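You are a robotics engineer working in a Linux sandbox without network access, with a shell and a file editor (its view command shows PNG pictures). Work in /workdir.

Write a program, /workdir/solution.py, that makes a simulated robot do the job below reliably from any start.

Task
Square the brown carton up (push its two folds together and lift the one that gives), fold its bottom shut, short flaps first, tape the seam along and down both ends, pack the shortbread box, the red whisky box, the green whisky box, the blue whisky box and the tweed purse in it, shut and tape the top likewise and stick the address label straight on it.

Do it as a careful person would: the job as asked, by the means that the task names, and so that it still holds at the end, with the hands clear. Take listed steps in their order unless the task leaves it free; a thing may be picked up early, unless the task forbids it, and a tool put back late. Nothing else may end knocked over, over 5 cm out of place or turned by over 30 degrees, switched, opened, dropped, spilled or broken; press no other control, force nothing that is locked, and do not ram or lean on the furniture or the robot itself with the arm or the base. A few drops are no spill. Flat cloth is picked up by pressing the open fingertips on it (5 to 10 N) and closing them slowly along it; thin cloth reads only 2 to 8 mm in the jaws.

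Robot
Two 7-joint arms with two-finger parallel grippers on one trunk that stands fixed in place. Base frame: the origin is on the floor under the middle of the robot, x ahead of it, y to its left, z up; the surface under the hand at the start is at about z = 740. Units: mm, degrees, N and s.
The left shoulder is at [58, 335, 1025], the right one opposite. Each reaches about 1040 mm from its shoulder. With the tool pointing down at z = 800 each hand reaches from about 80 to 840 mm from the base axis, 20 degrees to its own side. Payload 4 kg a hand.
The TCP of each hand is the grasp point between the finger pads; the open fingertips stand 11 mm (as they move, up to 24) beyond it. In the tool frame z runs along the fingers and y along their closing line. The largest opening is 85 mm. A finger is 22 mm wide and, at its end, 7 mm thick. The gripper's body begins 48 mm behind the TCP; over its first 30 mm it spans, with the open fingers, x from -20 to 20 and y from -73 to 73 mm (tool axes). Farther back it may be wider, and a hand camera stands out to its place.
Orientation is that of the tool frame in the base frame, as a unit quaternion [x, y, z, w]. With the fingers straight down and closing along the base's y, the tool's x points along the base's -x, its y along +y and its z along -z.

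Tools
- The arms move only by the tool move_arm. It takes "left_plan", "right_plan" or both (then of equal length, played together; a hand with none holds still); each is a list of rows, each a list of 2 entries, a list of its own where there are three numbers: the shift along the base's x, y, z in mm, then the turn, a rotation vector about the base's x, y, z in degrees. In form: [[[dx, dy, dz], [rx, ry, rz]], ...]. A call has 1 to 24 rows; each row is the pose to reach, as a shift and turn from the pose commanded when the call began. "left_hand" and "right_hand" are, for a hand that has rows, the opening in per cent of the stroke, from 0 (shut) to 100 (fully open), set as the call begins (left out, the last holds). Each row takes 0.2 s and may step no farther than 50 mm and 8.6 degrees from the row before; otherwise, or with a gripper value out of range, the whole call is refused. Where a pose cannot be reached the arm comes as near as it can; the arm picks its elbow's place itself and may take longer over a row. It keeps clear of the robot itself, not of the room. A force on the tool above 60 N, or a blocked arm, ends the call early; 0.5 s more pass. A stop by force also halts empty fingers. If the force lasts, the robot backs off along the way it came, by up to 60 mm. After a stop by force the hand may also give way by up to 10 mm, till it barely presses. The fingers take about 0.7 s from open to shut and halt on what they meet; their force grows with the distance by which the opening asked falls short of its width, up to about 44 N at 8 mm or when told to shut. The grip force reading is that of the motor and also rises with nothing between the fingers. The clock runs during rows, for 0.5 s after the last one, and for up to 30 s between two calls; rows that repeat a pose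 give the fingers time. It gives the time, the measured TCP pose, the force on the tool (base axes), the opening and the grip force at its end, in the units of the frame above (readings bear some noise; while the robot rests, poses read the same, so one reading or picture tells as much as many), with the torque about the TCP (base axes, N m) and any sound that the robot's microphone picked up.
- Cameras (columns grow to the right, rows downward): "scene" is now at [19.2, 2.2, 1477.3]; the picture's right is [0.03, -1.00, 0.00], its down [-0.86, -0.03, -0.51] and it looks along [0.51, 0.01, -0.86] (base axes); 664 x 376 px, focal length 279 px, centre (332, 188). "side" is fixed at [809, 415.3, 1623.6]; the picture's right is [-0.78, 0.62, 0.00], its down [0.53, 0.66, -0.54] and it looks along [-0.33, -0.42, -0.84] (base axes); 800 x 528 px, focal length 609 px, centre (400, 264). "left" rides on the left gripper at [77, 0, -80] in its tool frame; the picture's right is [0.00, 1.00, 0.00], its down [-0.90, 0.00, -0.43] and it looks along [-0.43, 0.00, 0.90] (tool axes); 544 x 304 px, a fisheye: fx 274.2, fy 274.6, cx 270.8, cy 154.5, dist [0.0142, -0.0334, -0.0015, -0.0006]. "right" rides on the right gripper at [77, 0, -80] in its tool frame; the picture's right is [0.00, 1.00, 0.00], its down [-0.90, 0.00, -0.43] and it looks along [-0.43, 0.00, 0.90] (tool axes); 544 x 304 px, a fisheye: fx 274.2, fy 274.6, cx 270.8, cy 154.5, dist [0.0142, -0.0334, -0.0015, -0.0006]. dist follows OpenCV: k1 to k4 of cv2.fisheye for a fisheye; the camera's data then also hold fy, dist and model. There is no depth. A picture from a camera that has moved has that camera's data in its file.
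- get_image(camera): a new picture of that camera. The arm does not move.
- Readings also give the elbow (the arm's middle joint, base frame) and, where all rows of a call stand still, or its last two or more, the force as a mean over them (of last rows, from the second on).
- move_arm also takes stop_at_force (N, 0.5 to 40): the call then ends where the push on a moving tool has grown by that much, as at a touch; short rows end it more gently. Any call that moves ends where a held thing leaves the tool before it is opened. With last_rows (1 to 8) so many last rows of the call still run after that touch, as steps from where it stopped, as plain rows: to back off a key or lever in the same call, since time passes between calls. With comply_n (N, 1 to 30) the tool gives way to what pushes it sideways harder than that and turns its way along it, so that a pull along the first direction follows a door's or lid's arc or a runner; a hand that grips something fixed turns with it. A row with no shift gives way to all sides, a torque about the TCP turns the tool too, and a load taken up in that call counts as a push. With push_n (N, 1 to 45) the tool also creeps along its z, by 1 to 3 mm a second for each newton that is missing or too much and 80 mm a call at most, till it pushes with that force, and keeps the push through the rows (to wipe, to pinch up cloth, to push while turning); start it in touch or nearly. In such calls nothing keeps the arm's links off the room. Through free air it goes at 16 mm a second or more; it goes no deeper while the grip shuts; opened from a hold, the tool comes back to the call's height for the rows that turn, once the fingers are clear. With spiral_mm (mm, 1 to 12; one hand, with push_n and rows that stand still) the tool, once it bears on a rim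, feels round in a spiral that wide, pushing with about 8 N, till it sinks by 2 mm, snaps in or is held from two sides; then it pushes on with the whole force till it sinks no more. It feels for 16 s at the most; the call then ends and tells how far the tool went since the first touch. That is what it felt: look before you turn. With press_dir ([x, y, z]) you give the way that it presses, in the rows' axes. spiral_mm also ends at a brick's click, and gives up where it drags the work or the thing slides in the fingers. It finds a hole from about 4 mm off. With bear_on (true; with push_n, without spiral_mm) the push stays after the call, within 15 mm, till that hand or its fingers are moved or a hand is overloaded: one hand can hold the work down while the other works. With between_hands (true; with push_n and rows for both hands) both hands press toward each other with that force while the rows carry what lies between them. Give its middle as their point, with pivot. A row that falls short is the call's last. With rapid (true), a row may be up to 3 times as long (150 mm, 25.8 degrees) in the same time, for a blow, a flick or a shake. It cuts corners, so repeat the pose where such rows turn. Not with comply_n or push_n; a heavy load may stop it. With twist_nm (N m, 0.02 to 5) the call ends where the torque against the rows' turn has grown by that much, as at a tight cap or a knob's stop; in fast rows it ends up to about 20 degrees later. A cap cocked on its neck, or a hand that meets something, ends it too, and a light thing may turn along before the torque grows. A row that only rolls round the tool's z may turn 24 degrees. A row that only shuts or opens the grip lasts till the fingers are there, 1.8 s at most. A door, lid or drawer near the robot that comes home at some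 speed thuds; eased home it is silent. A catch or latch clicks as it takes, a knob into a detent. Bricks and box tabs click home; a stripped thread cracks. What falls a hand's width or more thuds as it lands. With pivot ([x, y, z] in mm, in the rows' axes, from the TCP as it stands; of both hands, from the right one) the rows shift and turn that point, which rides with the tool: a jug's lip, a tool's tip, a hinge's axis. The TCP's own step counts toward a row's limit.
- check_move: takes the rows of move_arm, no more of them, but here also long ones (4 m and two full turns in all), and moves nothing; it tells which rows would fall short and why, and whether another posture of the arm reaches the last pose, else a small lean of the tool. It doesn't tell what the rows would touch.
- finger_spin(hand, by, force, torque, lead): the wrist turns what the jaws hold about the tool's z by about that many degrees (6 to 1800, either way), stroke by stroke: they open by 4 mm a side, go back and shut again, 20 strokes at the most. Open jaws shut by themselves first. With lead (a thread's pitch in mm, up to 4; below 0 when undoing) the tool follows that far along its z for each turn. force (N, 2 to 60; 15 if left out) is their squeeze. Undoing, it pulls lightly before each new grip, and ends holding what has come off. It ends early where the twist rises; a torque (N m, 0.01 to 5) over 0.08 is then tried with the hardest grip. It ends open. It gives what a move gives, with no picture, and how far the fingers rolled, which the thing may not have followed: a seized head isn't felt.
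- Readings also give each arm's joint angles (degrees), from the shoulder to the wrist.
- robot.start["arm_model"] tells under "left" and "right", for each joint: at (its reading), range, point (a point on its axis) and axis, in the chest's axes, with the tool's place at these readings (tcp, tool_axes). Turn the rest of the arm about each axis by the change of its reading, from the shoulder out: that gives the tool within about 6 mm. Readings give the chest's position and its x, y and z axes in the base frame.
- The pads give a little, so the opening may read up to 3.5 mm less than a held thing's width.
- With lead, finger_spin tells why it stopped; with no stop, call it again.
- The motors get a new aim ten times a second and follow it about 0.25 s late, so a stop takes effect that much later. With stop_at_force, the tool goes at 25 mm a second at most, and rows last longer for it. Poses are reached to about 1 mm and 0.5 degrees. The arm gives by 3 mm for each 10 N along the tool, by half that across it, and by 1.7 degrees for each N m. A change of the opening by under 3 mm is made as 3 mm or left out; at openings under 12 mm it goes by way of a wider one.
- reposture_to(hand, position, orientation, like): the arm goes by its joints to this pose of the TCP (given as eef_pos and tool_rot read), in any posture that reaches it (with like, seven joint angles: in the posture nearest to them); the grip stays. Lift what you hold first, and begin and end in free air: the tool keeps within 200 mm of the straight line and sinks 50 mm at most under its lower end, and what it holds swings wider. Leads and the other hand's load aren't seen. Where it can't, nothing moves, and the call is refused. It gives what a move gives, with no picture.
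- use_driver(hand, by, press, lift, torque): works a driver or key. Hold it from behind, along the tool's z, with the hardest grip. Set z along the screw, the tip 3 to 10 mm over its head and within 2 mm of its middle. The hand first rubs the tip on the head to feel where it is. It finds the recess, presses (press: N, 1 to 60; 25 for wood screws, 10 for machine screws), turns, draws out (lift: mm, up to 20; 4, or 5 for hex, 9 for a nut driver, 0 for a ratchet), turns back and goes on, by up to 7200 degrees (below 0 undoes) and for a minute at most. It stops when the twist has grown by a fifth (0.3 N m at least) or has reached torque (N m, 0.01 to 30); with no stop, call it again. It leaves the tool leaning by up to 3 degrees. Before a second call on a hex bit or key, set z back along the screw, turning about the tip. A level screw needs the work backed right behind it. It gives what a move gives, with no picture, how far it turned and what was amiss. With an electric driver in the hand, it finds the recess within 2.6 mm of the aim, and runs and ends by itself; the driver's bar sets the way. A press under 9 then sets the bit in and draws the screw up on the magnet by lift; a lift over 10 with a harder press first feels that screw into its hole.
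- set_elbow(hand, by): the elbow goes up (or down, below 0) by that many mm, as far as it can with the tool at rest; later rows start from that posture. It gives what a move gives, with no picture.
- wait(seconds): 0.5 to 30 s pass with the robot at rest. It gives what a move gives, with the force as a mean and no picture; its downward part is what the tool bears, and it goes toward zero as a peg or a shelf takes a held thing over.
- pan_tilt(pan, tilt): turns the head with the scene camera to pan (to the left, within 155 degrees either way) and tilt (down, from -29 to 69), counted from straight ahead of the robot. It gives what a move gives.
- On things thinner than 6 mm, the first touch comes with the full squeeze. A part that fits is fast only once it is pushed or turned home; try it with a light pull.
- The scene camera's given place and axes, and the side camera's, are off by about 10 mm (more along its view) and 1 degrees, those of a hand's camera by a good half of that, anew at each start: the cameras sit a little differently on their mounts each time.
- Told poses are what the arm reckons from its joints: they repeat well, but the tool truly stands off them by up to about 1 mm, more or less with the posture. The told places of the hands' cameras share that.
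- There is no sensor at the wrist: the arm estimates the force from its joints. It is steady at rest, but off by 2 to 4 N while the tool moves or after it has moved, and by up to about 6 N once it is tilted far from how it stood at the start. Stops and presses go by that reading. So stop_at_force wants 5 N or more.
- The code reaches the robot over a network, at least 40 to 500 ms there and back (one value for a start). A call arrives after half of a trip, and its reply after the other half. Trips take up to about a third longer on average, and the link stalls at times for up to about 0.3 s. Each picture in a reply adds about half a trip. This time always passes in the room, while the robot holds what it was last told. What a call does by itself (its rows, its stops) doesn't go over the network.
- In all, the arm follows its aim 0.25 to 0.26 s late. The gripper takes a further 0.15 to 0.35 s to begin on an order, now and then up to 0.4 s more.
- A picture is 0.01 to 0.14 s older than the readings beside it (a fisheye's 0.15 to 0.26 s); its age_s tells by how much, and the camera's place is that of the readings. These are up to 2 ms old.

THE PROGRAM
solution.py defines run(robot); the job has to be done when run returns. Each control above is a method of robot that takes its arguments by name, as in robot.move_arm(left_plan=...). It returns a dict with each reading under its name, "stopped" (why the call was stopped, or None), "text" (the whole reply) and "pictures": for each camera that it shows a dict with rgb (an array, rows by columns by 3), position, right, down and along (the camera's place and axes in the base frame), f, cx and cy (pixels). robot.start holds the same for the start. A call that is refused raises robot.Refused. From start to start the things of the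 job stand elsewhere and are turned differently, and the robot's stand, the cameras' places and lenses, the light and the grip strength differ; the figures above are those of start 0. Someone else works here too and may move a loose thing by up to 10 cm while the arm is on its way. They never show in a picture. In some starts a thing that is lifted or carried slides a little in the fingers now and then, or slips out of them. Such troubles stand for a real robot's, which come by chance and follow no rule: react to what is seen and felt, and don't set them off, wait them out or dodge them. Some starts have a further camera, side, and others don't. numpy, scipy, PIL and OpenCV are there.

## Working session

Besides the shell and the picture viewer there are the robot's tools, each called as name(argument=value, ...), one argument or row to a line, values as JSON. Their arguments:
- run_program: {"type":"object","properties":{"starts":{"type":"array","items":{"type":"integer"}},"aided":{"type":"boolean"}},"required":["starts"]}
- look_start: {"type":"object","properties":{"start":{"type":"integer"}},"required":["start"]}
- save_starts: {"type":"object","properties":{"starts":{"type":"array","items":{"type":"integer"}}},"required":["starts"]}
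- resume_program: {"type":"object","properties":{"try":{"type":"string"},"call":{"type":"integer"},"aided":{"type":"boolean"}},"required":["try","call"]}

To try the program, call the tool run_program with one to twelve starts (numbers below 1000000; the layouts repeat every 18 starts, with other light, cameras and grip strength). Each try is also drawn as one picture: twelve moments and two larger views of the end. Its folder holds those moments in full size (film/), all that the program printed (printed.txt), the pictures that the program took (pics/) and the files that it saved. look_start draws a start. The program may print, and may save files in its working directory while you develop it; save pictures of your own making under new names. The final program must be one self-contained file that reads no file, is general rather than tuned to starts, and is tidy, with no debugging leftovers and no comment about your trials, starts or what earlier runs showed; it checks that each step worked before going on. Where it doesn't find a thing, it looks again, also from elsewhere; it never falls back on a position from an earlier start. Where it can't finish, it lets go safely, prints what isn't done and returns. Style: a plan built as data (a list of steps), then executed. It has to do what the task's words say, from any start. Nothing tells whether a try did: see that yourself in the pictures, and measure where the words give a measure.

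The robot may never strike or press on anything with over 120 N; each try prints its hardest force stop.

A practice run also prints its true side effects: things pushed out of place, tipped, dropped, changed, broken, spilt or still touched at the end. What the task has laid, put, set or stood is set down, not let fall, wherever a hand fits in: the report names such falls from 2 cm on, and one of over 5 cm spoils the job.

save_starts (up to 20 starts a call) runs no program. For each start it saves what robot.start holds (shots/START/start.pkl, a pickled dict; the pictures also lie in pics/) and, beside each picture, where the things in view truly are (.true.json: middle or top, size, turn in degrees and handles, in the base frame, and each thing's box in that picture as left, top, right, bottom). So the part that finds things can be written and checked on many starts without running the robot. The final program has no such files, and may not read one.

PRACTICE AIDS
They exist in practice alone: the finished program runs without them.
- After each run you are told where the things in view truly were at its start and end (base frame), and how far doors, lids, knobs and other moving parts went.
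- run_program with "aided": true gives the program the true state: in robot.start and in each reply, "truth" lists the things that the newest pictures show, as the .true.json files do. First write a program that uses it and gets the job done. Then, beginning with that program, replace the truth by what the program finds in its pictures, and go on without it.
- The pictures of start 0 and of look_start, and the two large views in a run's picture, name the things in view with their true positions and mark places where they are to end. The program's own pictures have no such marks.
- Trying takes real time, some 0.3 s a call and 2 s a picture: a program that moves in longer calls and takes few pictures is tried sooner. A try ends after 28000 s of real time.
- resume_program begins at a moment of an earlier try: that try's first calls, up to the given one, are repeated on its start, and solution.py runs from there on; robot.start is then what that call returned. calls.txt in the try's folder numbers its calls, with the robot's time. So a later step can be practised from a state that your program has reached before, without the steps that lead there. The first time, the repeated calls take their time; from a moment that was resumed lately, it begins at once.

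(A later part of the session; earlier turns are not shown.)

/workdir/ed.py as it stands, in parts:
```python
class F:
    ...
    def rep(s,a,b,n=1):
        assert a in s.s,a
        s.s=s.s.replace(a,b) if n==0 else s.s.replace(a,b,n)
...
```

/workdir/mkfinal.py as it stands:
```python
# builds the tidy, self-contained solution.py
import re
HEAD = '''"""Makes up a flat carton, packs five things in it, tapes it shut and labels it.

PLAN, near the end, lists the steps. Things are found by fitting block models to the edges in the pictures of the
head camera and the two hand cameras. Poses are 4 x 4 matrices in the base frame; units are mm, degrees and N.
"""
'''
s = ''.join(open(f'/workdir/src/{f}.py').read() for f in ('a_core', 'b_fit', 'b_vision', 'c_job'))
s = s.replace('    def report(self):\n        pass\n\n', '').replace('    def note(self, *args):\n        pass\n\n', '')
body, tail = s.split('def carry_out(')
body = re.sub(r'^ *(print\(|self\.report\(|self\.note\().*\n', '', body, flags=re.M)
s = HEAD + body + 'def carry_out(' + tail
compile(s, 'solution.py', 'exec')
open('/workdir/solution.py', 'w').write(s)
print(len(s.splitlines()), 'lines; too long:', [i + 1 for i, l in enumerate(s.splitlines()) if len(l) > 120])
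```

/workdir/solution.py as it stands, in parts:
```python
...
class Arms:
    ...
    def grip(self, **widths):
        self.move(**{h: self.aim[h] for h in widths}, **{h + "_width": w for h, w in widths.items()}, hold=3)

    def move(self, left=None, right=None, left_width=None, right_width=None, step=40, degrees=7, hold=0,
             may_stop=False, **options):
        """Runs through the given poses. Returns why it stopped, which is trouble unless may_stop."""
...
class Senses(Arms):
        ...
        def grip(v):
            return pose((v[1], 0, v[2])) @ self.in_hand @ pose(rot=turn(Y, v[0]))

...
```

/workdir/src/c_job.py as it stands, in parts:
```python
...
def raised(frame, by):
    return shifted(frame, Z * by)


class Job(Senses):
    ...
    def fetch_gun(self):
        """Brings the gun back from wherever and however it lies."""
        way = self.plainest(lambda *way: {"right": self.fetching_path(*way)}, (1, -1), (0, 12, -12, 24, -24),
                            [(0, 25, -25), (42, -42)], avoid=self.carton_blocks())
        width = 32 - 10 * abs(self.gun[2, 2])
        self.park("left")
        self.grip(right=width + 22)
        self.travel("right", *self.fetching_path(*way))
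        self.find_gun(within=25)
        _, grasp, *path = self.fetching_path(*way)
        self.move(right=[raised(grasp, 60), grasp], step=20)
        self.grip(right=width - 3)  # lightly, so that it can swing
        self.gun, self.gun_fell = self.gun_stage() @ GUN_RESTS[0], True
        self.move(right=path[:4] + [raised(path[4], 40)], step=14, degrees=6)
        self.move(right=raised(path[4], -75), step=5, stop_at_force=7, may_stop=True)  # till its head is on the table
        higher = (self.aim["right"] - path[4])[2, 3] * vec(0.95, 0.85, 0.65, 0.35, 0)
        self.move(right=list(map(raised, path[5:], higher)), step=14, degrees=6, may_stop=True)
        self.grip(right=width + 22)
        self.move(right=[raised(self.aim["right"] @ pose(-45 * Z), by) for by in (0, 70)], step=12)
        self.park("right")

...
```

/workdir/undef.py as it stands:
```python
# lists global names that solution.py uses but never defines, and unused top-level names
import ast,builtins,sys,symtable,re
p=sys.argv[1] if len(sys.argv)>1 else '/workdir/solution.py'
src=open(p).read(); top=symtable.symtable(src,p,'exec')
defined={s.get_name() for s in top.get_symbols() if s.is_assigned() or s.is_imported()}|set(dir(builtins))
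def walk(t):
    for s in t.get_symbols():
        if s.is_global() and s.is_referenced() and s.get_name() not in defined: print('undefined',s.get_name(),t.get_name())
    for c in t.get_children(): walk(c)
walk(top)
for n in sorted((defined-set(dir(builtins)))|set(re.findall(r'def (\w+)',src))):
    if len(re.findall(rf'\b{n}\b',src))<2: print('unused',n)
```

View /workdir/runs/075_start66/film.png

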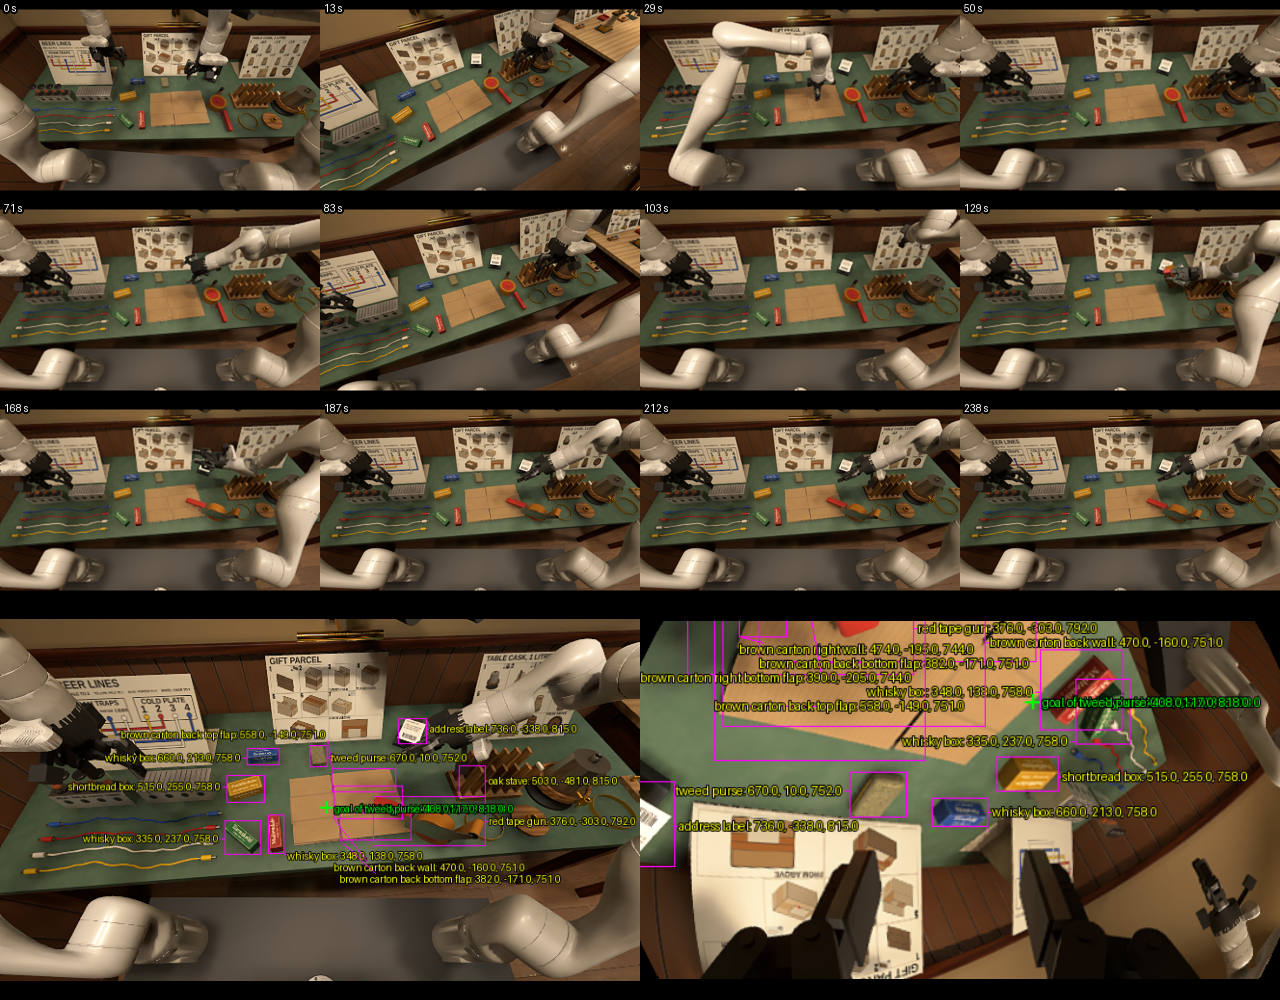

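```bash
cd /workdir && grep -n "def move" -A42 src/a_core.py | cut -c1-130; grep -n "def back_off" -A32 src/c_job.py | cut -c1-130; grep -n "^def carry_out" -A45 src/c_job.py | cut -c1-130
```

```text
289:    def move(self, left=None, right=None, left_width=None, right_width=None, step=40, degrees=7, hold=0,
290-             may_stop=False, **options):
291-        """Runs through the given poses. Returns why it stopped, which is trouble unless may_stop."""
292-        goals = {h: g if isinstance(g, list) else [g] for h, g in zip(HANDS, (left, right)) if g is not None}
293-        rows = subdivide([[self.aim[h], *g] for h, g in goals.items()], step, degrees)
294-        rows = {h: r + r[-1:] * hold for h, r in zip(goals, rows)}
295-        grips = {h + "_hand": float(np.clip(w / 0.85, 0, 100))
296-                 for h, w in zip(HANDS, (left_width, right_width)) if w is not None}
297-        stopped = None
298-        while not stopped and all(rows.values()):
299-            plans = {h + "_plan": [[v.tolist() for v in difference(self.aim[h], row)] for row in r[:24]]
300-                     for h, r in rows.items()}
301-            self.state = self.robot.move_arm(**plans, **grips, **options)
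302-            stopped, done, grips = self.state["stopped"], 24, {}
303-            self.report()
304-            for h, r in rows.items():
305-                self.aim[h] = r[:24][-1]
306-                off = norm(self.aim[h][:3, 3] - self.tool(h)[:3, 3])
307-                if off > 15 and not stopped and "push_n" not in options:
308-                    stopped = f"the {h} hand fell short"
309-                if stopped or "push_n" in options or (off > 2 and norm(self.force(h)) < 5):
310-                    self.aim[h] = self.tool(h)
311-            if stopped and "left the tool" in stopped and not any(self.load[h] for h in rows):
312-                stopped, done = None, max(1, int(re.search(r"row (\d+)", self.state["text"]).group(1)) - 1)
313-                done = min(done, len(next(iter(rows.values()))))
314-                rest = subdivide([[self.aim[h], *r[done:]] for h, r in rows.items()], 49, 8.4)
315-                rows, done = dict(zip(rows, rest)), 0
316-            rows = {h: r[done:] for h, r in rows.items()}
317-        if stopped and not may_stop:
318-            raise Trouble(stopped)
319-        return stopped
320-
321-    def report(self):
322-        pass
323-
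324-    def gaps(self, hand, q, links_only=False, other_arm=True):
325-        """For the arm in these postures, the gap between each of its balls and anything else."""
326-        centres, radii = arm_balls(hand, q, self.load[hand])
327-        other = HANDS[hand == "left"]
328-        blocks = OWN_BODY + [block(pose(SHOULDER[other]), (-45, -45, -290), (45, 45, 45))] + self.obstacles()
329-        if links_only:
330-            centres, radii = centres[..., :10, :], radii[:10]
331-        else:
749:    def back_off(self):
750-        """Lifts the hands clear after a mishap, with what they still hold."""
751-        for h in HANDS:
752-            empty = self.state[h + "_gripper_force"] < 4 or self.in_hand is not None and self.width(h) < 10
753-            if self.load[h] and empty:
754-                self.load[h], self.in_hand, self.gun_fell = [], None, self.in_hand is not None
755-            self.aim[h] = self.tool(h)
756-            if not self.load[h] and 1.5 < self.width(h) < 12:
757-                self.move(**{h: self.aim[h], h + "_width": 24}, hold=3, may_stop=True)
758-            clear = TABLE + (370 if self.load[h] and self.in_hand is not None else 260)
759-            rise = np.clip(clear - self.aim[h][2, 3], 0, 200)
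760-            self.move(**{h: raised(self.aim[h], rise)}, step=15, may_stop=True)
761-
762-    def let_go(self):
763-        """Puts down what is held and takes the hands away."""
764-        if self.in_hand is not None:
765-            self.return_gun()
766-        for h in HANDS:
767-            if self.load[h]:
768-                down = TABLE + 25 - self.aim[h][2, 3]
769-                self.move(**{h: raised(self.aim[h], down)}, stop_at_force=8, may_stop=True)
770-                self.load[h] = []
771-                self.grip(**{h: self.width(h) + 12})
772-        self.back_off()
773-        self.park(*HANDS)
774-
775-
776-def label_grip(side, yaw, margin=7):
777-    """The hand's pose on the label's near left corner, with this margin to the plate that it lies on."""
778-    ahead = turn(Z, yaw) @ vec(cos(6), 0, -sin(6))
779-    return tip_pose(vec(-32 - margin + 11 * sin(yaw), 15, -1), axes(ahead, side * np.cross(Z, ahead)))
780-
781-
836:def carry_out(job, step, actions, tries=7):
837-    job.setbacks = 0
838-    for _ in range(tries):
839-        try:
840-            for action, *arguments in actions:
841-                action(job, *arguments)
842-            return True
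843-        except Moved as news:
844-            print(f"{step}: {news}")
845-        except (Trouble, job.robot.Refused) as trouble:
846-            print(f"{step}: {trouble}")
847-            job.setbacks += 1
848-            job.back_off()
849-    return False
850-
851-
852-def run(robot):
853-    job = Job(robot)
854-    for k, (step, *actions) in enumerate(PLAN):
855-        if not carry_out(job, step, actions):
856-            carry_out(job, "let go", [(Job.let_go,)], 2)
857-            print("Not done:", "; ".join(step for step, *_ in PLAN[k:]))
858-            return
859-    print("The parcel is packed, taped and labelled.")
```

```bash
cd /workdir && python - <<'E'
from ed import F
with F('src/c_job.py') as f:
    f.rep("""        self.move(right=[raised(grasp, 60), grasp], step=20)
        self.grip(right=width - 3)  # lightly, so that it can swing
""","""        self.move(right=raised(grasp, 45), step=20)
        if self.move(right=grasp, step=5, stop_at_force=12, may_stop=True):
            self.move(right=raised(self.aim["right"], 6), step=3)
        self.grip(right=width - 3)  # lightly, so that it can swing
""")
E
python mk.py && python mock.py 3 2>&1 | cut -c1-300 | tail -3; python mkfinal.py; python undef.py | grep -v LOG; cp solution.py final_076.py
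```

```text
3/0 t=1211 gun 2812 2822  pack5{rooml=3@655b4/22}
1895 lines; too long: []
undefined self top
unused run
```

run_program(
  starts=[84,85,86,87,88,89,90,91,92,93,94,95],
)

```text
start 84: the program ran to its end; ended at 1461 s after 745 calls; force stops 0; side effects: none; picture: runs/076_start84/film.png
truly, at the start (base frame, mm): brown carton middle [452.0, -11.0, 742.0], turned -83.0 degrees; shortbread box middle [515.0, 255.0, 758.0], turned -69.0 degrees; brown carton inside top [408.0, -17.0, 818.0], turned -83.0 degrees; whisky box middle [348.0, 138.0, 758.0], turned 10.0 degrees; whisky box middle [335.0, 237.0, 758.0], turned -129.0 degrees; whisky box middle [660.0, 213.0, 758.0], turned 98.0 degrees; tweed purse middle [670.0, 10.0, 752.0], turned 10.0 degrees; address label middle [736.0, -338.0, 815.0], turned -116.0 degrees; brown carton back wall middle [471.0, -160.0, 751.0], turned to 178.0 degrees (shut 90.0, open 0.0); brown carton back top flap middle [559.0, -149.0, 751.0], turned to 0.0 degrees (shut 90.0, open 0.0); red tape gun middle [458.0, -356.0, 769.0], turned 6.0 degrees; brown carton back bottom flap middle [382.0, -171.0, 751.0], turned to 0.0 degrees (shut 90.0, open 0.0); blue connector middle [421.0, 344.0, 748.0], turned -175.0 degrees; red connector middle [371.0, 340.0, 748.0], turned -175.0 degrees; oak stave middle [503.0, -481.0, 815.0], turned 5.0 degrees; oak stave middle [566.0, -475.0, 815.0], turned 5.0 degrees
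truly, at the end (base frame, mm): brown carton middle [533.0, 203.0, 792.0], turned -46.0 degrees; shortbread box middle [427.0, 205.0, 765.0], turned -138.0 degrees; brown carton inside top [477.0, 150.0, 748.0], turned -46.0 degrees; whisky box middle [472.0, 158.0, 761.0], turned -137.0 degrees; whisky box middle [509.0, 117.0, 765.0], turned -137.0 degrees; whisky box middle [457.0, 172.0, 799.0], turned 43.0 degrees; tweed purse middle [503.0, 123.0, 795.0], turned -132.0 degrees; address label middle [453.0, 125.0, 845.0], turned 44.0 degrees; brown carton left top flap middle [430.0, 202.0, 839.0], turned to 89.8 degrees (shut 90.0, open 0.0); oak stave middle [503.0, -481.0, 815.0], turned 5.0 degrees; white connector middle [321.0, 336.0, 748.0], turned -175.0 degrees; red connector middle [371.0, 340.0, 748.0], turned -175.0 degrees; oak stave middle [506.0, -517.0, 815.0], turned 5.0 degrees; brown carton left wall middle [402.0, 228.0, 792.0], turned to 87.4 degrees (shut 90.0, open 0.0); yellow connector middle [273.0, 332.0, 748.0], turned -175.0 degrees; blue connector middle [421.0, 344.0, 748.0], turned -175.0 degrees
truly, parts that move: brown carton back wall turns from 90 (shut) to 0 (open) degrees: 178 at the start, 45 to 178 on the way, 92.6 at the end; brown carton back top flap turns from 90 (shut) to 0 (open) degrees: 0 at the start, -54.5 to 90.3 on the way, 90.1 at the end; brown carton back bottom flap turns from 90 (shut) to 0 (open) degrees: 0 at the start, -0.4 to 90.3 on the way, 90 at the end; brown carton front top flap turns from 90 (shut) to 0 (open) degrees: 0 at the start, -59.4 to 90.3 on the way, 90.1 at the end; brown carton front bottom flap turns from 90 (shut) to 0 (open) degrees: 0 at the start, 0 to 90.3 on the way, 90 at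 the end; brown carton left bottom flap turns from 90 (shut) to 0 (open) degrees: 0 at the start, 0 to 149.2 on the way, 89.7 at the end; brown carton left wall turns from 90 (shut) to 0 (open) degrees: 2 at the start, 2 to 96.7 on the way, 87.4 at the end; brown carton left top flap turns from 90 (shut) to 0 (open) degrees: 0 at the start, 0 to 96.9 on the way, 89.8 at the end
The parcel is packed, taped and labelled.

start 85: the program ran to its end; ended at 1486 s after 831 calls; force stops 0; side effects: none; picture: runs/076_start85/film.png
truly, at the start (base frame, mm): brown carton middle [441.0, 85.0, 742.0], turned -87.0 degrees; shortbread box middle [562.0, 400.0, 758.0], turned -172.0 degrees; brown carton inside top [397.0, 83.0, 818.0], turned -87.0 degrees; whisky box middle [318.0, 290.0, 758.0], turned -88.0 degrees; whisky box middle [388.0, 293.0, 758.0], turned -86.0 degrees; whisky box middle [622.0, 166.0, 758.0], turned -57.0 degrees; tweed purse middle [494.0, 293.0, 752.0], turned -140.0 degrees; address label middle [708.0, -263.0, 815.0], turned -87.0 degrees; brown carton back wall middle [448.0, -65.0, 751.0], turned to 178.0 degrees (shut 90.0, open 0.0); brown carton back top flap middle [537.0, -61.0, 751.0], turned to 0.0 degrees (shut 90.0, open 0.0); brown carton back bottom flap middle [360.0, -69.0, 751.0], turned to 0.0 degrees (shut 90.0, open 0.0); brown carton front top flap middle [530.0, 89.0, 742.0], turned to 0.0 degrees (shut 90.0, open 0.0); red tape gun middle [486.0, -253.0, 769.0], turned 3.0 degrees; brown carton left wall middle [440.0, 120.0, 748.0], turned to 2.0 degrees (shut 90.0, open 0.0); brown carton front bottom flap middle [353.0, 81.0, 742.0], turned to 0.0 degrees (shut 90.0, open 0.0); brown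 carton left top flap middle [525.0, 124.0, 748.0], turned to 0.0 degrees (shut 90.0, open 0.0)
truly, at the end (base frame, mm): brown carton middle [544.0, 278.0, 792.0], turned -48.0 degrees; shortbread box middle [437.0, 283.0, 765.0], turned 41.0 degrees; brown carton inside top [487.0, 227.0, 748.0], turned -48.0 degrees; whisky box middle [479.0, 235.0, 761.0], turned -138.0 degrees; whisky box middle [516.0, 194.0, 765.0], turned -138.0 degrees; whisky box middle [467.0, 250.0, 799.0], turned -139.0 degrees; tweed purse middle [507.0, 198.0, 795.0], turned -138.0 degrees; address label middle [463.0, 201.0, 845.0], turned 43.0 degrees; brown carton left top flap middle [441.0, 280.0, 839.0], turned to 89.8 degrees (shut 90.0, open 0.0); brown carton left wall middle [414.0, 307.0, 792.0], turned to 87.5 degrees (shut 90.0, open 0.0); oak stave middle [500.0, -392.0, 815.0], turned 3.0 degrees; oak stave middle [501.0, -429.0, 815.0], turned 3.0 degrees; oak stave middle [503.0, -466.0, 815.0], turned 3.0 degrees; white connector middle [347.0, 430.0, 748.0], turned -177.0 degrees; oak stave middle [505.0, -503.0, 815.0], turned 3.0 degrees; yellow connector middle [299.0, 428.0, 748.0], turned -177.0 degrees
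truly, parts that move: brown carton back wall turns from 90 (shut) to 0 (open) degrees: 178 at the start, 45 to 178 on the way, 92.5 at the end; brown carton back top flap turns from 90 (shut) to 0 (open) degrees: 0 at the start, -49.2 to 90.3 on the way, 90.2 at the end; brown carton back bottom flap turns from 90 (shut) to 0 (open) degrees: 0 at the start, -0.1 to 90.3 on the way, 90 at the end; brown carton front top flap turns from 90 (shut) to 0 (open) degrees: 0 at the start, -61.4 to 90.3 on the way, 90.1 at the end; brown carton left wall turns from 90 (shut) to 0 (open) degrees: 2 at the start, 2 to 96.7 on the way, 87.5 at the end; brown carton front bottom flap turns from 90 (shut) to 0 (open) degrees: 0 at the start, -2.7 to 90.3 on the way, 90 at the end; brown carton left top flap turns from 90 (shut) to 0 (open) degrees: 0 at the start, 0 to 96.2 on the way, 89.8 at the end; brown carton right bottom flap turns from 90 (shut) to 0 (open) degrees: -0 at the start, -0 to 146.2 on the way, 89.9 at the end
tape the bottom: the tape does not cover the seam and both ends
The parcel is packed, taped and labelled.

start 86: the program ran to its end; ended at 1422 s after 763 calls; force stops 0; side effects: none; picture: runs/076_start86/film.png
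truly, at the start (base frame, mm): brown carton middle [482.0, 162.0, 742.0], turned -51.0 degrees; shortbread box middle [742.0, 459.0, 758.0], turned -78.0 degrees; brown carton inside top [447.0, 134.0, 818.0], turned -51.0 degrees; whisky box middle [373.0, 352.0, 758.0], turned 95.0 degrees; whisky box middle [511.0, 377.0, 758.0], turned -44.0 degrees; whisky box middle [647.0, 376.0, 758.0], turned -36.0 degrees; tweed purse middle [750.0, 201.0, 752.0], turned 32.0 degrees; address label middle [842.0, -158.0, 815.0], turned -102.0 degrees; blue connector middle [489.0, 526.0, 748.0], turned -174.0 degrees; brown carton front bottom flap middle [413.0, 105.0, 742.0], turned to 0.0 degrees (shut 90.0, open 0.0); red connector middle [439.0, 520.0, 748.0], turned -174.0 degrees; brown carton left bottom flap middle [394.0, 135.0, 748.0], turned to 0.0 degrees (shut 90.0, open 0.0); brown carton back bottom flap middle [508.0, -10.0, 751.0], turned to 0.0 degrees (shut 90.0, open 0.0); white connector middle [390.0, 515.0, 748.0], turned -174.0 degrees; brown carton left top flap middle [525.0, 243.0, 748.0], turned to 0.0 degrees (shut 90.0, open 0.0); brown carton left wall middle [459.0, 189.0, 748.0], turned to 2.0 degrees (shut 90.0, open 0.0)
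truly, at the end (base frame, mm): brown carton middle [529.0, 361.0, 792.0], turned -47.0 degrees; shortbread box middle [423.0, 367.0, 765.0], turned -138.0 degrees; brown carton inside top [473.0, 309.0, 748.0], turned -47.0 degrees; whisky box middle [464.0, 318.0, 761.0], turned 43.0 degrees; whisky box middle [501.0, 278.0, 765.0], turned -137.0 degrees; whisky box middle [452.0, 333.0, 799.0], turned -138.0 degrees; tweed purse middle [496.0, 286.0, 795.0], turned 46.0 degrees; address label middle [449.0, 282.0, 845.0], turned 42.0 degrees; brown carton left top flap middle [426.0, 362.0, 839.0], turned to 89.8 degrees (shut 90.0, open 0.0); brown carton back top flap middle [449.0, 278.0, 843.0], turned to 90.2 degrees (shut 90.0, open 0.0); brown carton left wall middle [399.0, 389.0, 792.0], turned to 87.5 degrees (shut 90.0, open 0.0); brown carton front top flap middle [501.0, 335.0, 843.0], turned to 90.2 degrees (shut 90.0, open 0.0); brown carton back wall middle [421.0, 252.0, 792.0], turned to 92.5 degrees (shut 90.0, open 0.0); brown carton right top flap middle [524.0, 251.0, 839.0], turned to 89.8 degrees (shut 90.0, open 0.0); brown carton left bottom flap middle [426.0, 362.0, 745.0], turned to 89.7 degrees (shut 90.0, open 0.0); yellow connector middle [342.0, 509.0, 748.0], turned -174.0 degrees
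truly, parts that move: brown carton front bottom flap turns from 90 (shut) to 0 (open) degrees: 0 at the start, 0 to 90.3 on the way, 90 at the end; brown carton left bottom flap turns from 90 (shut) to 0 (open) degrees: 0 at the start, 0 to 149.1 on the way, 89.7 at the end; brown carton back bottom flap turns from 90 (shut) to 0 (open) degrees: 0 at the start, 0 to 90.3 on the way, 90 at the end; brown carton left top flap turns from 90 (shut) to 0 (open) degrees: 0 at the start, 0 to 90.5 on the way, 89.8 at the end; brown carton left wall turns from 90 (shut) to 0 (open) degrees: 2 at the start, 2 to 97.6 on the way, 87.5 at the end; brown carton back wall turns from 90 (shut) to 0 (open) degrees: 178 at the start, 45 to 178 on the way, 92.5 at the end; brown carton back top flap turns from 90 (shut) to 0 (open) degrees: 0 at the start, -45.9 to 90.3 on the way, 90.2 at the end; brown carton front top flap turns from 90 (shut) to 0 (open) degrees: 0 at the start, -63.5 to 90.3 on the way, 90.2 at the end
put the gun away: stopped in row 17 (right hand): the held thing left the tool; the commanded pose is now the measured one
The parcel is packed, taped and labelled.

start 87: the program ran to its end; ended at 1392 s after 725 calls; force stops 0; side effects: none; picture: runs/076_start87/film.png
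truly, at the start (base frame, mm): brown carton middle [419.0, 43.0, 742.0], turned -93.0 degrees; shortbread box middle [775.0, 290.0, 758.0], turned -63.0 degrees; brown carton inside top [375.0, 45.0, 818.0], turned -93.0 degrees; whisky box middle [402.0, 238.0, 758.0], turned -102.0 degrees; whisky box middle [466.0, 235.0, 758.0], turned -93.0 degrees; whisky box middle [562.0, 213.0, 758.0], turned -93.0 degrees; tweed purse middle [711.0, 54.0, 752.0], turned 100.0 degrees; address label middle [754.0, -369.0, 815.0], turned -119.0 degrees; brown carton back top flap middle [501.0, -111.0, 751.0], turned to 0.0 degrees (shut 90.0, open 0.0); brown carton back wall middle [412.0, -107.0, 751.0], turned to 178.0 degrees (shut 90.0, open 0.0); red tape gun middle [534.0, -327.0, 769.0], turned -3.0 degrees; white connector middle [450.0, 380.0, 748.0], turned 174.0 degrees; brown carton back bottom flap middle [323.0, -102.0, 751.0], turned to 0.0 degrees (shut 90.0, open 0.0); yellow connector middle [402.0, 386.0, 748.0], turned 174.0 degrees; red connector middle [500.0, 375.0, 748.0], turned 174.0 degrees; brown carton front top flap middle [508.0, 39.0, 742.0], turned to 0.0 degrees (shut 90.0, open 0.0)
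truly, at the end (base frame, mm): brown carton middle [576.0, 218.0, 792.0], turned -47.0 degrees; shortbread box middle [468.0, 222.0, 765.0], turned -136.0 degrees; brown carton inside top [520.0, 166.0, 748.0], turned -47.0 degrees; whisky box middle [511.0, 175.0, 761.0], turned -137.0 degrees; whisky box middle [547.0, 133.0, 765.0], turned -138.0 degrees; whisky box middle [498.0, 189.0, 799.0], turned -136.0 degrees; tweed purse middle [544.0, 142.0, 795.0], turned 43.0 degrees; address label middle [495.0, 140.0, 845.0], turned 42.0 degrees; oak stave middle [472.0, -456.0, 815.0], turned -6.0 degrees; oak stave middle [467.0, -493.0, 815.0], turned -6.0 degrees; oak stave middle [463.0, -529.0, 815.0], turned -6.0 degrees; brown carton left top flap middle [472.0, 218.0, 839.0], turned to 89.8 degrees (shut 90.0, open 0.0); yellow connector middle [402.0, 386.0, 748.0], turned 174.0 degrees; oak stave middle [459.0, -566.0, 815.0], turned -6.0 degrees; small hoop middle [351.0, -478.0, 747.0], turned 84.0 degrees; oak stave middle [535.0, -463.0, 815.0], turned -6.0 degrees
truly, parts that move: brown carton back top flap turns from 90 (shut) to 0 (open) degrees: 0 at the start, -50.3 to 90.3 on the way, 90.2 at the end; brown carton back wall turns from 90 (shut) to 0 (open) degrees: 178 at the start, 45 to 178 on the way, 92.5 at the end; brown carton back bottom flap turns from 90 (shut) to 0 (open) degrees: 0 at the start, 0 to 90.3 on the way, 90 at the end; brown carton front top flap turns from 90 (shut) to 0 (open) degrees: 0 at the start, -61 to 90.3 on the way, 90.1 at the end; brown carton front bottom flap turns from 90 (shut) to 0 (open) degrees: 0 at the start, -2.9 to 90.3 on the way, 90 at the end; brown carton left bottom flap turns from 90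 (shut) to 0 (open) degrees: 0 at the start, 0 to 148.3 on the way, 89.7 at the end; brown carton right bottom flap turns from 90 (shut) to 0 (open) degrees: -0 at the start, -0 to 149.6 on the way, 89.9 at the end; brown carton left wall turns from 90 (shut) to 0 (open) degrees: 2 at the start, 2 to 96.8 on the way, 87.5 at the end
The parcel is packed, taped and labelled.

start 88: the program ran to its end; ended at 1391 s after 718 calls; force stops 0; side effects: none; picture: runs/076_start88/film.png
truly, at the start (base frame, mm): brown carton middle [469.0, 168.0, 742.0], turned -86.0 degrees; shortbread box middle [665.0, 208.0, 758.0], turned 137.0 degrees; brown carton inside top [425.0, 165.0, 818.0], turned -86.0 degrees; whisky box middle [340.0, 369.0, 758.0], turned -86.0 degrees; whisky box middle [409.0, 374.0, 758.0], turned -84.0 degrees; whisky box middle [479.0, 379.0, 758.0], turned -87.0 degrees; tweed purse middle [657.0, 433.0, 752.0], turned -124.0 degrees; address label middle [745.0, -172.0, 815.0], turned -86.0 degrees; blue connector middle [464.0, 518.0, 748.0], turned -176.0 degrees; brown carton back wall middle [480.0, 19.0, 751.0], turned to 178.0 degrees (shut 90.0, open 0.0); brown carton back bottom flap middle [392.0, 12.0, 751.0], turned to 0.0 degrees (shut 90.0, open 0.0); red connector middle [414.0, 514.0, 748.0], turned -176.0 degrees; brown carton back top flap middle [569.0, 25.0, 751.0], turned to 0.0 degrees (shut 90.0, open 0.0); red tape gun middle [523.0, -168.0, 769.0], turned 4.0 degrees; white connector middle [365.0, 510.0, 748.0], turned -176.0 degrees; yellow connector middle [317.0, 507.0, 748.0], turned -176.0 degrees
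truly, at the end (base frame, mm): brown carton middle [538.0, 357.0, 792.0], turned -47.0 degrees; shortbread box middle [431.0, 362.0, 765.0], turned 42.0 degrees; brown carton inside top [482.0, 305.0, 748.0], turned -47.0 degrees; whisky box middle [473.0, 313.0, 761.0], turned -137.0 degrees; whisky box middle [510.0, 273.0, 765.0], turned -137.0 degrees; whisky box middle [461.0, 327.0, 799.0], turned -138.0 degrees; tweed purse middle [504.0, 279.0, 795.0], turned -136.0 degrees; address label middle [458.0, 278.0, 845.0], turned 43.0 degrees; brown carton left top flap middle [435.0, 357.0, 839.0], turned to 89.8 degrees (shut 90.0, open 0.0); brown carton back top flap middle [458.0, 274.0, 843.0], turned to 90.1 degrees (shut 90.0, open 0.0); brown carton left wall middle [408.0, 384.0, 792.0], turned to 87.5 degrees (shut 90.0, open 0.0); brown carton front top flap middle [510.0, 331.0, 843.0], turned to 90.1 degrees (shut 90.0, open 0.0); brown carton back wall middle [430.0, 248.0, 792.0], turned to 92.5 degrees (shut 90.0, open 0.0); oak stave middle [547.0, -381.0, 815.0], turned 4.0 degrees; oak stave middle [549.0, -418.0, 815.0], turned 4.0 degrees; oak stave middle [544.0, -344.0, 815.0], turned 4.0 degrees
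truly, parts that move: brown carton back wall turns from 90 (shut) to 0 (open) degrees: 178 at the start, 45 to 178 on the way, 92.5 at the end; brown carton back bottom flap turns from 90 (shut) to 0 (open) degrees: 0 at the start, -0.1 to 90.3 on the way, 90 at the end; brown carton back top flap turns from 90 (shut) to 0 (open) degrees: 0 at the start, -53.8 to 90.3 on the way, 90.1 at the end; brown carton front bottom flap turns from 90 (shut) to 0 (open) degrees: 0 at the start, 0 to 90.3 on the way, 90 at the end; brown carton left wall turns from 90 (shut) to 0 (open) degrees: 2 at the start, 2 to 97.8 on the way, 87.5 at the end; brown carton front top flap turns from 90 (shut) to 0 (open) degrees: 0 at the start, -59.4 to 90.3 on the way, 90.1 at the end; brown carton left bottom flap turns from 90 (shut) to 0 (open) degrees: 0 at the start, 0 to 149.1 on the way, 89.7 at the end; brown carton right bottom flap turns from 90 (shut) to 0 (open) degrees: -0 at the start, -0 to 145.8 on the way, 89.9 at the end
The parcel is packed, taped and labelled.

start 89: the program ran to its end; ended at 1248 s after 730 calls; force stops 0; side effects: none; picture: runs/076_start89/film.png
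truly, at the start (base frame, mm): brown carton middle [436.0, 135.0, 742.0], turned -86.0 degrees; shortbread box middle [523.0, 366.0, 758.0], turned 89.0 degrees; brown carton inside top [391.0, 132.0, 818.0], turned -86.0 degrees; whisky box middle [367.0, 321.0, 758.0], turned -84.0 degrees; whisky box middle [630.0, 197.0, 758.0], turned 173.0 degrees; whisky box middle [446.0, 347.0, 758.0], turned -87.0 degrees; tweed purse middle [680.0, 380.0, 752.0], turned -28.0 degrees; address label middle [712.0, -205.0, 815.0], turned -86.0 degrees; blue connector middle [431.0, 485.0, 748.0], turned -176.0 degrees; red connector middle [382.0, 481.0, 748.0], turned -176.0 degrees; white connector middle [332.0, 478.0, 748.0], turned -176.0 degrees; brown carton back bottom flap middle [358.0, -21.0, 751.0], turned to 0.0 degrees (shut 90.0, open 0.0); brown carton back wall middle [447.0, -14.0, 751.0], turned to 178.0 degrees (shut 90.0, open 0.0); line chart middle [719.0, 753.0, 873.0], turned -86.0 degrees; yellow connector middle [284.0, 474.0, 748.0], turned -176.0 degrees; brown carton front bottom flap middle [347.0, 129.0, 742.0], turned to 0.0 degrees (shut 90.0, open 0.0)
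truly, at the end (base frame, mm): brown carton middle [539.0, 324.0, 792.0], turned -48.0 degrees; shortbread box middle [430.0, 328.0, 765.0], turned 43.0 degrees; brown carton inside top [482.0, 273.0, 748.0], turned -48.0 degrees; whisky box middle [472.0, 280.0, 761.0], turned -138.0 degrees; whisky box middle [511.0, 241.0, 765.0], turned 42.0 degrees; whisky box middle [460.0, 297.0, 799.0], turned -137.0 degrees; tweed purse middle [506.0, 251.0, 795.0], turned -138.0 degrees; address label middle [458.0, 247.0, 845.0], turned 41.0 degrees; brown carton left top flap middle [435.0, 326.0, 839.0], turned to 89.9 degrees (shut 90.0, open 0.0); brown carton left wall middle [409.0, 353.0, 792.0], turned to 87.5 degrees (shut 90.0, open 0.0); brown carton back top flap middle [457.0, 242.0, 843.0], turned to 90.2 degrees (shut 90.0, open 0.0); brown carton front top flap middle [510.0, 299.0, 843.0], turned to 90.2 degrees (shut 90.0, open 0.0); oak stave middle [510.0, -377.0, 815.0], turned 4.0 degrees; oak stave middle [512.0, -414.0, 815.0], turned 4.0 degrees; oak stave middle [507.0, -340.0, 815.0], turned 4.0 degrees; oak stave middle [515.0, -451.0, 815.0], turned 4.0 degrees
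truly, parts that move: brown carton back bottom flap turns from 90 (shut) to 0 (open) degrees: 0 at the start, -0.2 to 90.3 on the way, 90 at the end; brown carton back wall turns from 90 (shut) to 0 (open) degrees: 178 at the start, 45 to 178 on the way, 92.5 at the end; brown carton front bottom flap turns from 90 (shut) to 0 (open) degrees: 0 at the start, 0 to 90.3 on the way, 90 at the end; brown carton left bottom flap turns from 90 (shut) to 0 (open) degrees: 0 at the start, 0 to 148.9 on the way, 89.7 at the end; brown carton back top flap turns from 90 (shut) to 0 (open) degrees: 0 at the start, -54.2 to 90.3 on the way, 90.2 at the end; brown carton front top flap turns from 90 (shut) to 0 (open) degrees: 0 at the start, -60.4 to 90.3 on the way, 90.2 at the end; brown carton left top flap turns from 90 (shut) to 0 (open) degrees: 0 at the start, 0 to 92.1 on the way, 89.9 at the end; brown carton left wall turns from 90 (shut) to 0 (open) degrees: 2 at the start, 2 to 97.3 on the way, 87.5 at the end
The parcel is packed, taped and labelled.

start 90: the program ran to its end; ended at 1406 s after 724 calls; force stops 0; side effects: none; picture: runs/076_start90/film.png
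truly, at the start (base frame, mm): brown carton middle [483.0, -17.0, 742.0], turned -86.0 degrees; shortbread box middle [566.0, 215.0, 758.0], turned -105.0 degrees; brown carton inside top [439.0, -21.0, 818.0], turned -86.0 degrees; whisky box middle [333.0, 197.0, 758.0], turned 94.0 degrees; whisky box middle [403.0, 183.0, 758.0], turned -85.0 degrees; whisky box middle [678.0, 57.0, 758.0], turned -149.0 degrees; tweed purse middle [722.0, 212.0, 752.0], turned 54.0 degrees; address label middle [710.0, -386.0, 815.0], turned -101.0 degrees; blue connector middle [495.0, 341.0, 748.0], turned 176.0 degrees; red connector middle [445.0, 344.0, 748.0], turned 176.0 degrees; brown carton back wall middle [495.0, -167.0, 751.0], turned to 178.0 degrees (shut 90.0, open 0.0); white connector middle [395.0, 347.0, 748.0], turned 176.0 degrees; brown carton right wall middle [497.0, -202.0, 744.0], turned to 2.0 degrees (shut 90.0, open 0.0); brown carton back top flap middle [583.0, -160.0, 751.0], turned to 0.0 degrees (shut 90.0, open 0.0); brown carton right top flap middle [582.0, -195.0, 744.0], turned to -0.0 degrees (shut 90.0, open 0.0); brown carton back bottom flap middle [406.0, -173.0, 751.0], turned to 0.0 degrees (shut 90.0, open 0.0)
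truly, at the end (base frame, mm): brown carton middle [566.0, 200.0, 792.0], turned -47.0 degrees; shortbread box middle [459.0, 203.0, 765.0], turned -137.0 degrees; brown carton inside top [511.0, 147.0, 748.0], turned -47.0 degrees; whisky box middle [502.0, 156.0, 761.0], turned 44.0 degrees; whisky box middle [540.0, 117.0, 765.0], turned -136.0 degrees; whisky box middle [488.0, 170.0, 799.0], turned -137.0 degrees; tweed purse middle [534.0, 124.0, 795.0], turned 46.0 degrees; address label middle [487.0, 121.0, 845.0], turned 42.0 degrees; oak stave middle [458.0, -487.0, 815.0], turned -4.0 degrees; oak stave middle [455.0, -524.0, 815.0], turned -4.0 degrees; oak stave middle [453.0, -561.0, 815.0], turned -4.0 degrees; yellow connector middle [348.0, 350.0, 748.0], turned 176.0 degrees; brown carton left top flap middle [463.0, 200.0, 839.0], turned to 89.8 degrees (shut 90.0, open 0.0); oak stave middle [522.0, -491.0, 815.0], turned -4.0 degrees; white connector middle [395.0, 347.0, 748.0], turned 176.0 degrees; oak stave middle [519.0, -528.0, 815.0], turned -4.0 degrees
truly, parts that move: brown carton back wall turns from 90 (shut) to 0 (open) degrees: 178 at the start, 46.8 to 178 on the way, 92.5 at the end; brown carton right wall turns from 90 (shut) to 0 (open) degrees: 2 at the start, 2 to 133.2 on the way, 87.5 at the end; brown carton back top flap turns from 90 (shut) to 0 (open) degrees: 0 at the start, -63 to 90.3 on the way, 90.2 at the end; brown carton right top flap turns from 90 (shut) to 0 (open) degrees: -0 at the start, -0 to 91.3 on the way, 89.8 at the end; brown carton back bottom flap turns from 90 (shut) to 0 (open) degrees: 0 at the start, 0 to 90.3 on the way, 90 at the end; brown carton right bottom flap turns from 90 (shut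) to 0 (open) degrees: -0 at the start, -0 to 148.8 on the way, 89.7 at the end; brown carton front bottom flap turns from 90 (shut) to 0 (open) degrees: 0 at the start, 0 to 90.3 on the way, 90 at the end; brown carton left bottom flap turns from 90 (shut) to 0 (open) degrees: 0 at the start, 0 to 150 on the way, 89.7 at the end
The parcel is packed, taped and labelled.

start 91: the program ran to its end; ended at 950 s after 440 calls; force stops 1, the hardest at 76 N; side effects: none; picture: runs/076_start91/film.png
truly, at the start (base frame, mm): brown carton middle [442.0, 50.0, 742.0], turned -95.0 degrees; shortbread box middle [674.0, 105.0, 758.0], turned 13.0 degrees; brown carton inside top [397.0, 54.0, 818.0], turned -95.0 degrees; whisky box middle [348.0, 270.0, 758.0], turned -96.0 degrees; whisky box middle [417.0, 263.0, 758.0], turned -94.0 degrees; whisky box middle [487.0, 257.0, 758.0], turned -97.0 degrees; tweed purse middle [627.0, 5.0, 752.0], turned -96.0 degrees; address label middle [657.0, -332.0, 815.0], turned -95.0 degrees; blue connector middle [496.0, 396.0, 748.0], turned 175.0 degrees; red connector middle [446.0, 400.0, 748.0], turned 175.0 degrees; white connector middle [396.0, 405.0, 748.0], turned 175.0 degrees; yellow connector middle [348.0, 409.0, 748.0], turned 175.0 degrees; brown carton back wall middle [428.0, -99.0, 751.0], turned to 178.0 degrees (shut 90.0, open 0.0); brown carton right wall middle [424.0, -134.0, 744.0], turned to 2.0 degrees (shut 90.0, open 0.0); brown carton back top flap middle [516.0, -108.0, 751.0], turned to 0.0 degrees (shut 90.0, open 0.0); brown carton back bottom flap middle [339.0, -91.0, 751.0], turned to 0.0 degrees (shut 90.0, open 0.0)
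truly, at the end (base frame, mm): brown carton middle [447.0, 162.0, 866.0], turned -173.0 degrees; shortbread box middle [674.0, 105.0, 758.0], turned 13.0 degrees; brown carton inside top [456.0, 86.0, 911.0], turned -173.0 degrees; whisky box middle [348.0, 270.0, 758.0], turned -96.0 degrees; whisky box middle [418.0, 265.0, 758.0], turned -94.0 degrees; whisky box middle [500.0, 276.0, 758.0], turned -91.0 degrees; tweed purse middle [627.0, 5.0, 752.0], turned -96.0 degrees; address label middle [657.0, -332.0, 815.0], turned -96.0 degrees; oak stave middle [433.0, -431.0, 815.0], turned -5.0 degrees; oak stave middle [429.0, -468.0, 815.0], turned -5.0 degrees; oak stave middle [426.0, -504.0, 815.0], turned -5.0 degrees; oak stave middle [422.0, -541.0, 815.0], turned -5.0 degrees; oak stave middle [496.0, -437.0, 815.0], turned -5.0 degrees; oak stave middle [493.0, -474.0, 815.0], turned -5.0 degrees; oak stave middle [489.0, -510.0, 815.0], turned -5.0 degrees; oak stave middle [419.0, -578.0, 815.0], turned -5.0 degrees
truly, parts that move: brown carton back wall turns from 90 (shut) to 0 (open) degrees: 178 at the start, 45 to 178 on the way, 92.6 at the end; brown carton right wall turns from 90 (shut) to 0 (open) degrees: 2 at the start, 2 to 135 on the way, 87.4 at the end; brown carton back top flap turns from 90 (shut) to 0 (open) degrees: 0 at the start, -0.5 to 2 on the way, 0.8 at the end; brown carton back bottom flap turns from 90 (shut) to 0 (open) degrees: 0 at the start, -0.5 to 90.3 on the way, 90.3 at the end; brown carton right bottom flap turns from 90 (shut) to 0 (open) degrees: -0 at the start, -0 to 149.2 on the way, 90.5 at the end; brown carton front bottom flap turns from 90 (shut) to 0 (open) degrees: 0 at the start, 0 to 90.3 on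 the way, 90.3 at the end; brown carton left bottom flap turns from 90 (shut) to 0 (open) degrees: 0 at the start, 0 to 149.9 on the way, 91 at the end; brown carton left wall turns from 90 (shut) to 0 (open) degrees: 2 at the start, 2 to 96.5 on the way, 87.4 at the end
put the gun away: stopped (right hand): the held thing left the tool; the commanded pose is now the measured one
put the gun away: stopped in row 3 (right hand): the force on the tool passed its limit at 76 N (the readings are from after the stop); the commanded pose is now the measured one
put the gun away: the tape gun has moved
tape the bottom: the gun is not in its place
tape the bottom: stopped (right hand): the arm was blocked; the commanded pose is now the measured one
tape the bottom: the right hand fell short
tape the bottom: the tape gun has moved
tape the bottom: the right hand fell short
tape the bottom: the tape gun has moved
tape the bottom: the right hand fell short
Not done: tape the bottom; lay the carton on its side; stand it upright; spread the long top flaps; pack the shortbread box; pack the red whisky box; pack the green whisky box; pack the blue whisky box; pack the tweed purse; fold the top shut; turn the top seam lengthwise; tape the top; turn the parcel for the label; stick the label on; put the gun back; check the label

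start 92: the program ran to its end; ended at 2154 s after 919 calls; force stops 0; side effects: none; picture: runs/076_start92/film.png
truly, at the start (base frame, mm): brown carton middle [503.0, 200.0, 742.0], turned -87.0 degrees; shortbread box middle [741.0, 212.0, 758.0], turned 91.0 degrees; brown carton inside top [458.0, 198.0, 818.0], turned -87.0 degrees; whisky box middle [379.0, 404.0, 758.0], turned -88.0 degrees; whisky box middle [448.0, 408.0, 758.0], turned -86.0 degrees; whisky box middle [706.0, 312.0, 758.0], turned 17.0 degrees; tweed purse middle [761.0, 431.0, 752.0], turned -17.0 degrees; address label middle [770.0, -147.0, 815.0], turned -87.0 degrees; blue connector middle [507.0, 550.0, 748.0], turned -177.0 degrees; red connector middle [457.0, 547.0, 748.0], turned -177.0 degrees; brown carton right bottom flap middle [427.0, 11.0, 744.0], turned to -0.0 degrees (shut 90.0, open 0.0); brown carton back bottom flap middle [421.0, 46.0, 751.0], turned to 0.0 degrees (shut 90.0, open 0.0); brown carton right wall middle [512.0, 15.0, 744.0], turned to 2.0 degrees (shut 90.0, open 0.0); brown carton back wall middle [510.0, 51.0, 751.0], turned to 178.0 degrees (shut 90.0, open 0.0); white connector middle [407.0, 545.0, 748.0], turned -177.0 degrees; red tape gun middle [548.0, -138.0, 769.0], turned 3.0 degrees
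truly, at the end (base frame, mm): shortbread box middle [434.0, 395.0, 765.0], turned 44.0 degrees; brown carton inside top [487.0, 339.0, 748.0], turned -47.0 degrees; whisky box middle [476.0, 348.0, 761.0], turned -134.0 degrees; whisky box middle [513.0, 310.0, 765.0], turned -137.0 degrees; whisky box middle [464.0, 362.0, 799.0], turned -136.0 degrees; tweed purse middle [506.0, 320.0, 794.0], turned -139.0 degrees; address label middle [464.0, 313.0, 845.0], turned 43.0 degrees; brown carton left top flap middle [440.0, 392.0, 839.0], turned to 89.8 degrees (shut 90.0, open 0.0); brown carton back top flap middle [463.0, 308.0, 843.0], turned to 90.1 degrees (shut 90.0, open 0.0); brown carton left wall middle [413.0, 419.0, 792.0], turned to 87.5 degrees (shut 90.0, open 0.0); brown carton front top flap middle [516.0, 366.0, 843.0], turned to 90.1 degrees (shut 90.0, open 0.0); brown carton back wall middle [436.0, 282.0, 792.0], turned to 92.5 degrees (shut 90.0, open 0.0); brown carton right top flap middle [539.0, 282.0, 839.0], turned to 89.8 degrees (shut 90.0, open 0.0); brown carton left bottom flap middle [440.0, 392.0, 745.0], turned to 89.7 degrees (shut 90.0, open 0.0); cask lid middle [453.0, -465.0, 757.0], turned 93.0 degrees; oak stave middle [568.0, -388.0, 815.0], turned 3.0 degrees
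truly, parts that move: brown carton right bottom flap turns from 90 (shut) to 0 (open) degrees: -0 at the start, -0 to 146.7 on the way, 89.7 at the end; brown carton back bottom flap turns from 90 (shut) to 0 (open) degrees: 0 at the start, 0 to 90.3 on the way, 90 at the end; brown carton right wall turns from 90 (shut) to 0 (open) degrees: 2 at the start, 2 to 135 on the way, 87.5 at the end; brown carton back wall turns from 90 (shut) to 0 (open) degrees: 178 at the start, 45 to 178 on the way, 92.5 at the end; brown carton back top flap turns from 90 (shut) to 0 (open) degrees: 0 at the start, -49.3 to 90.3 on the way, 90.1 at the end; brown carton front bottom flap turns from 90 (shut) to 0 (open) degrees: 0 at the start, 0 to 90.3 on the way, 90 at the end; brown carton left bottom flap turns from 90 (shut) to 0 (open) degrees: 0 at the start, 0 to 148.7 on the way, 89.7 at the end; brown carton left wall turns from 90 (shut) to 0 (open) degrees: 2 at the start, 2 to 97.3 on the way, 87.5 at the end
tape the bottom: stopped in row 5 (right hand): the held thing left the tool; the commanded pose is now the measured one
tape the bottom: the gun does not lie ready
The parcel is packed, taped and labelled.

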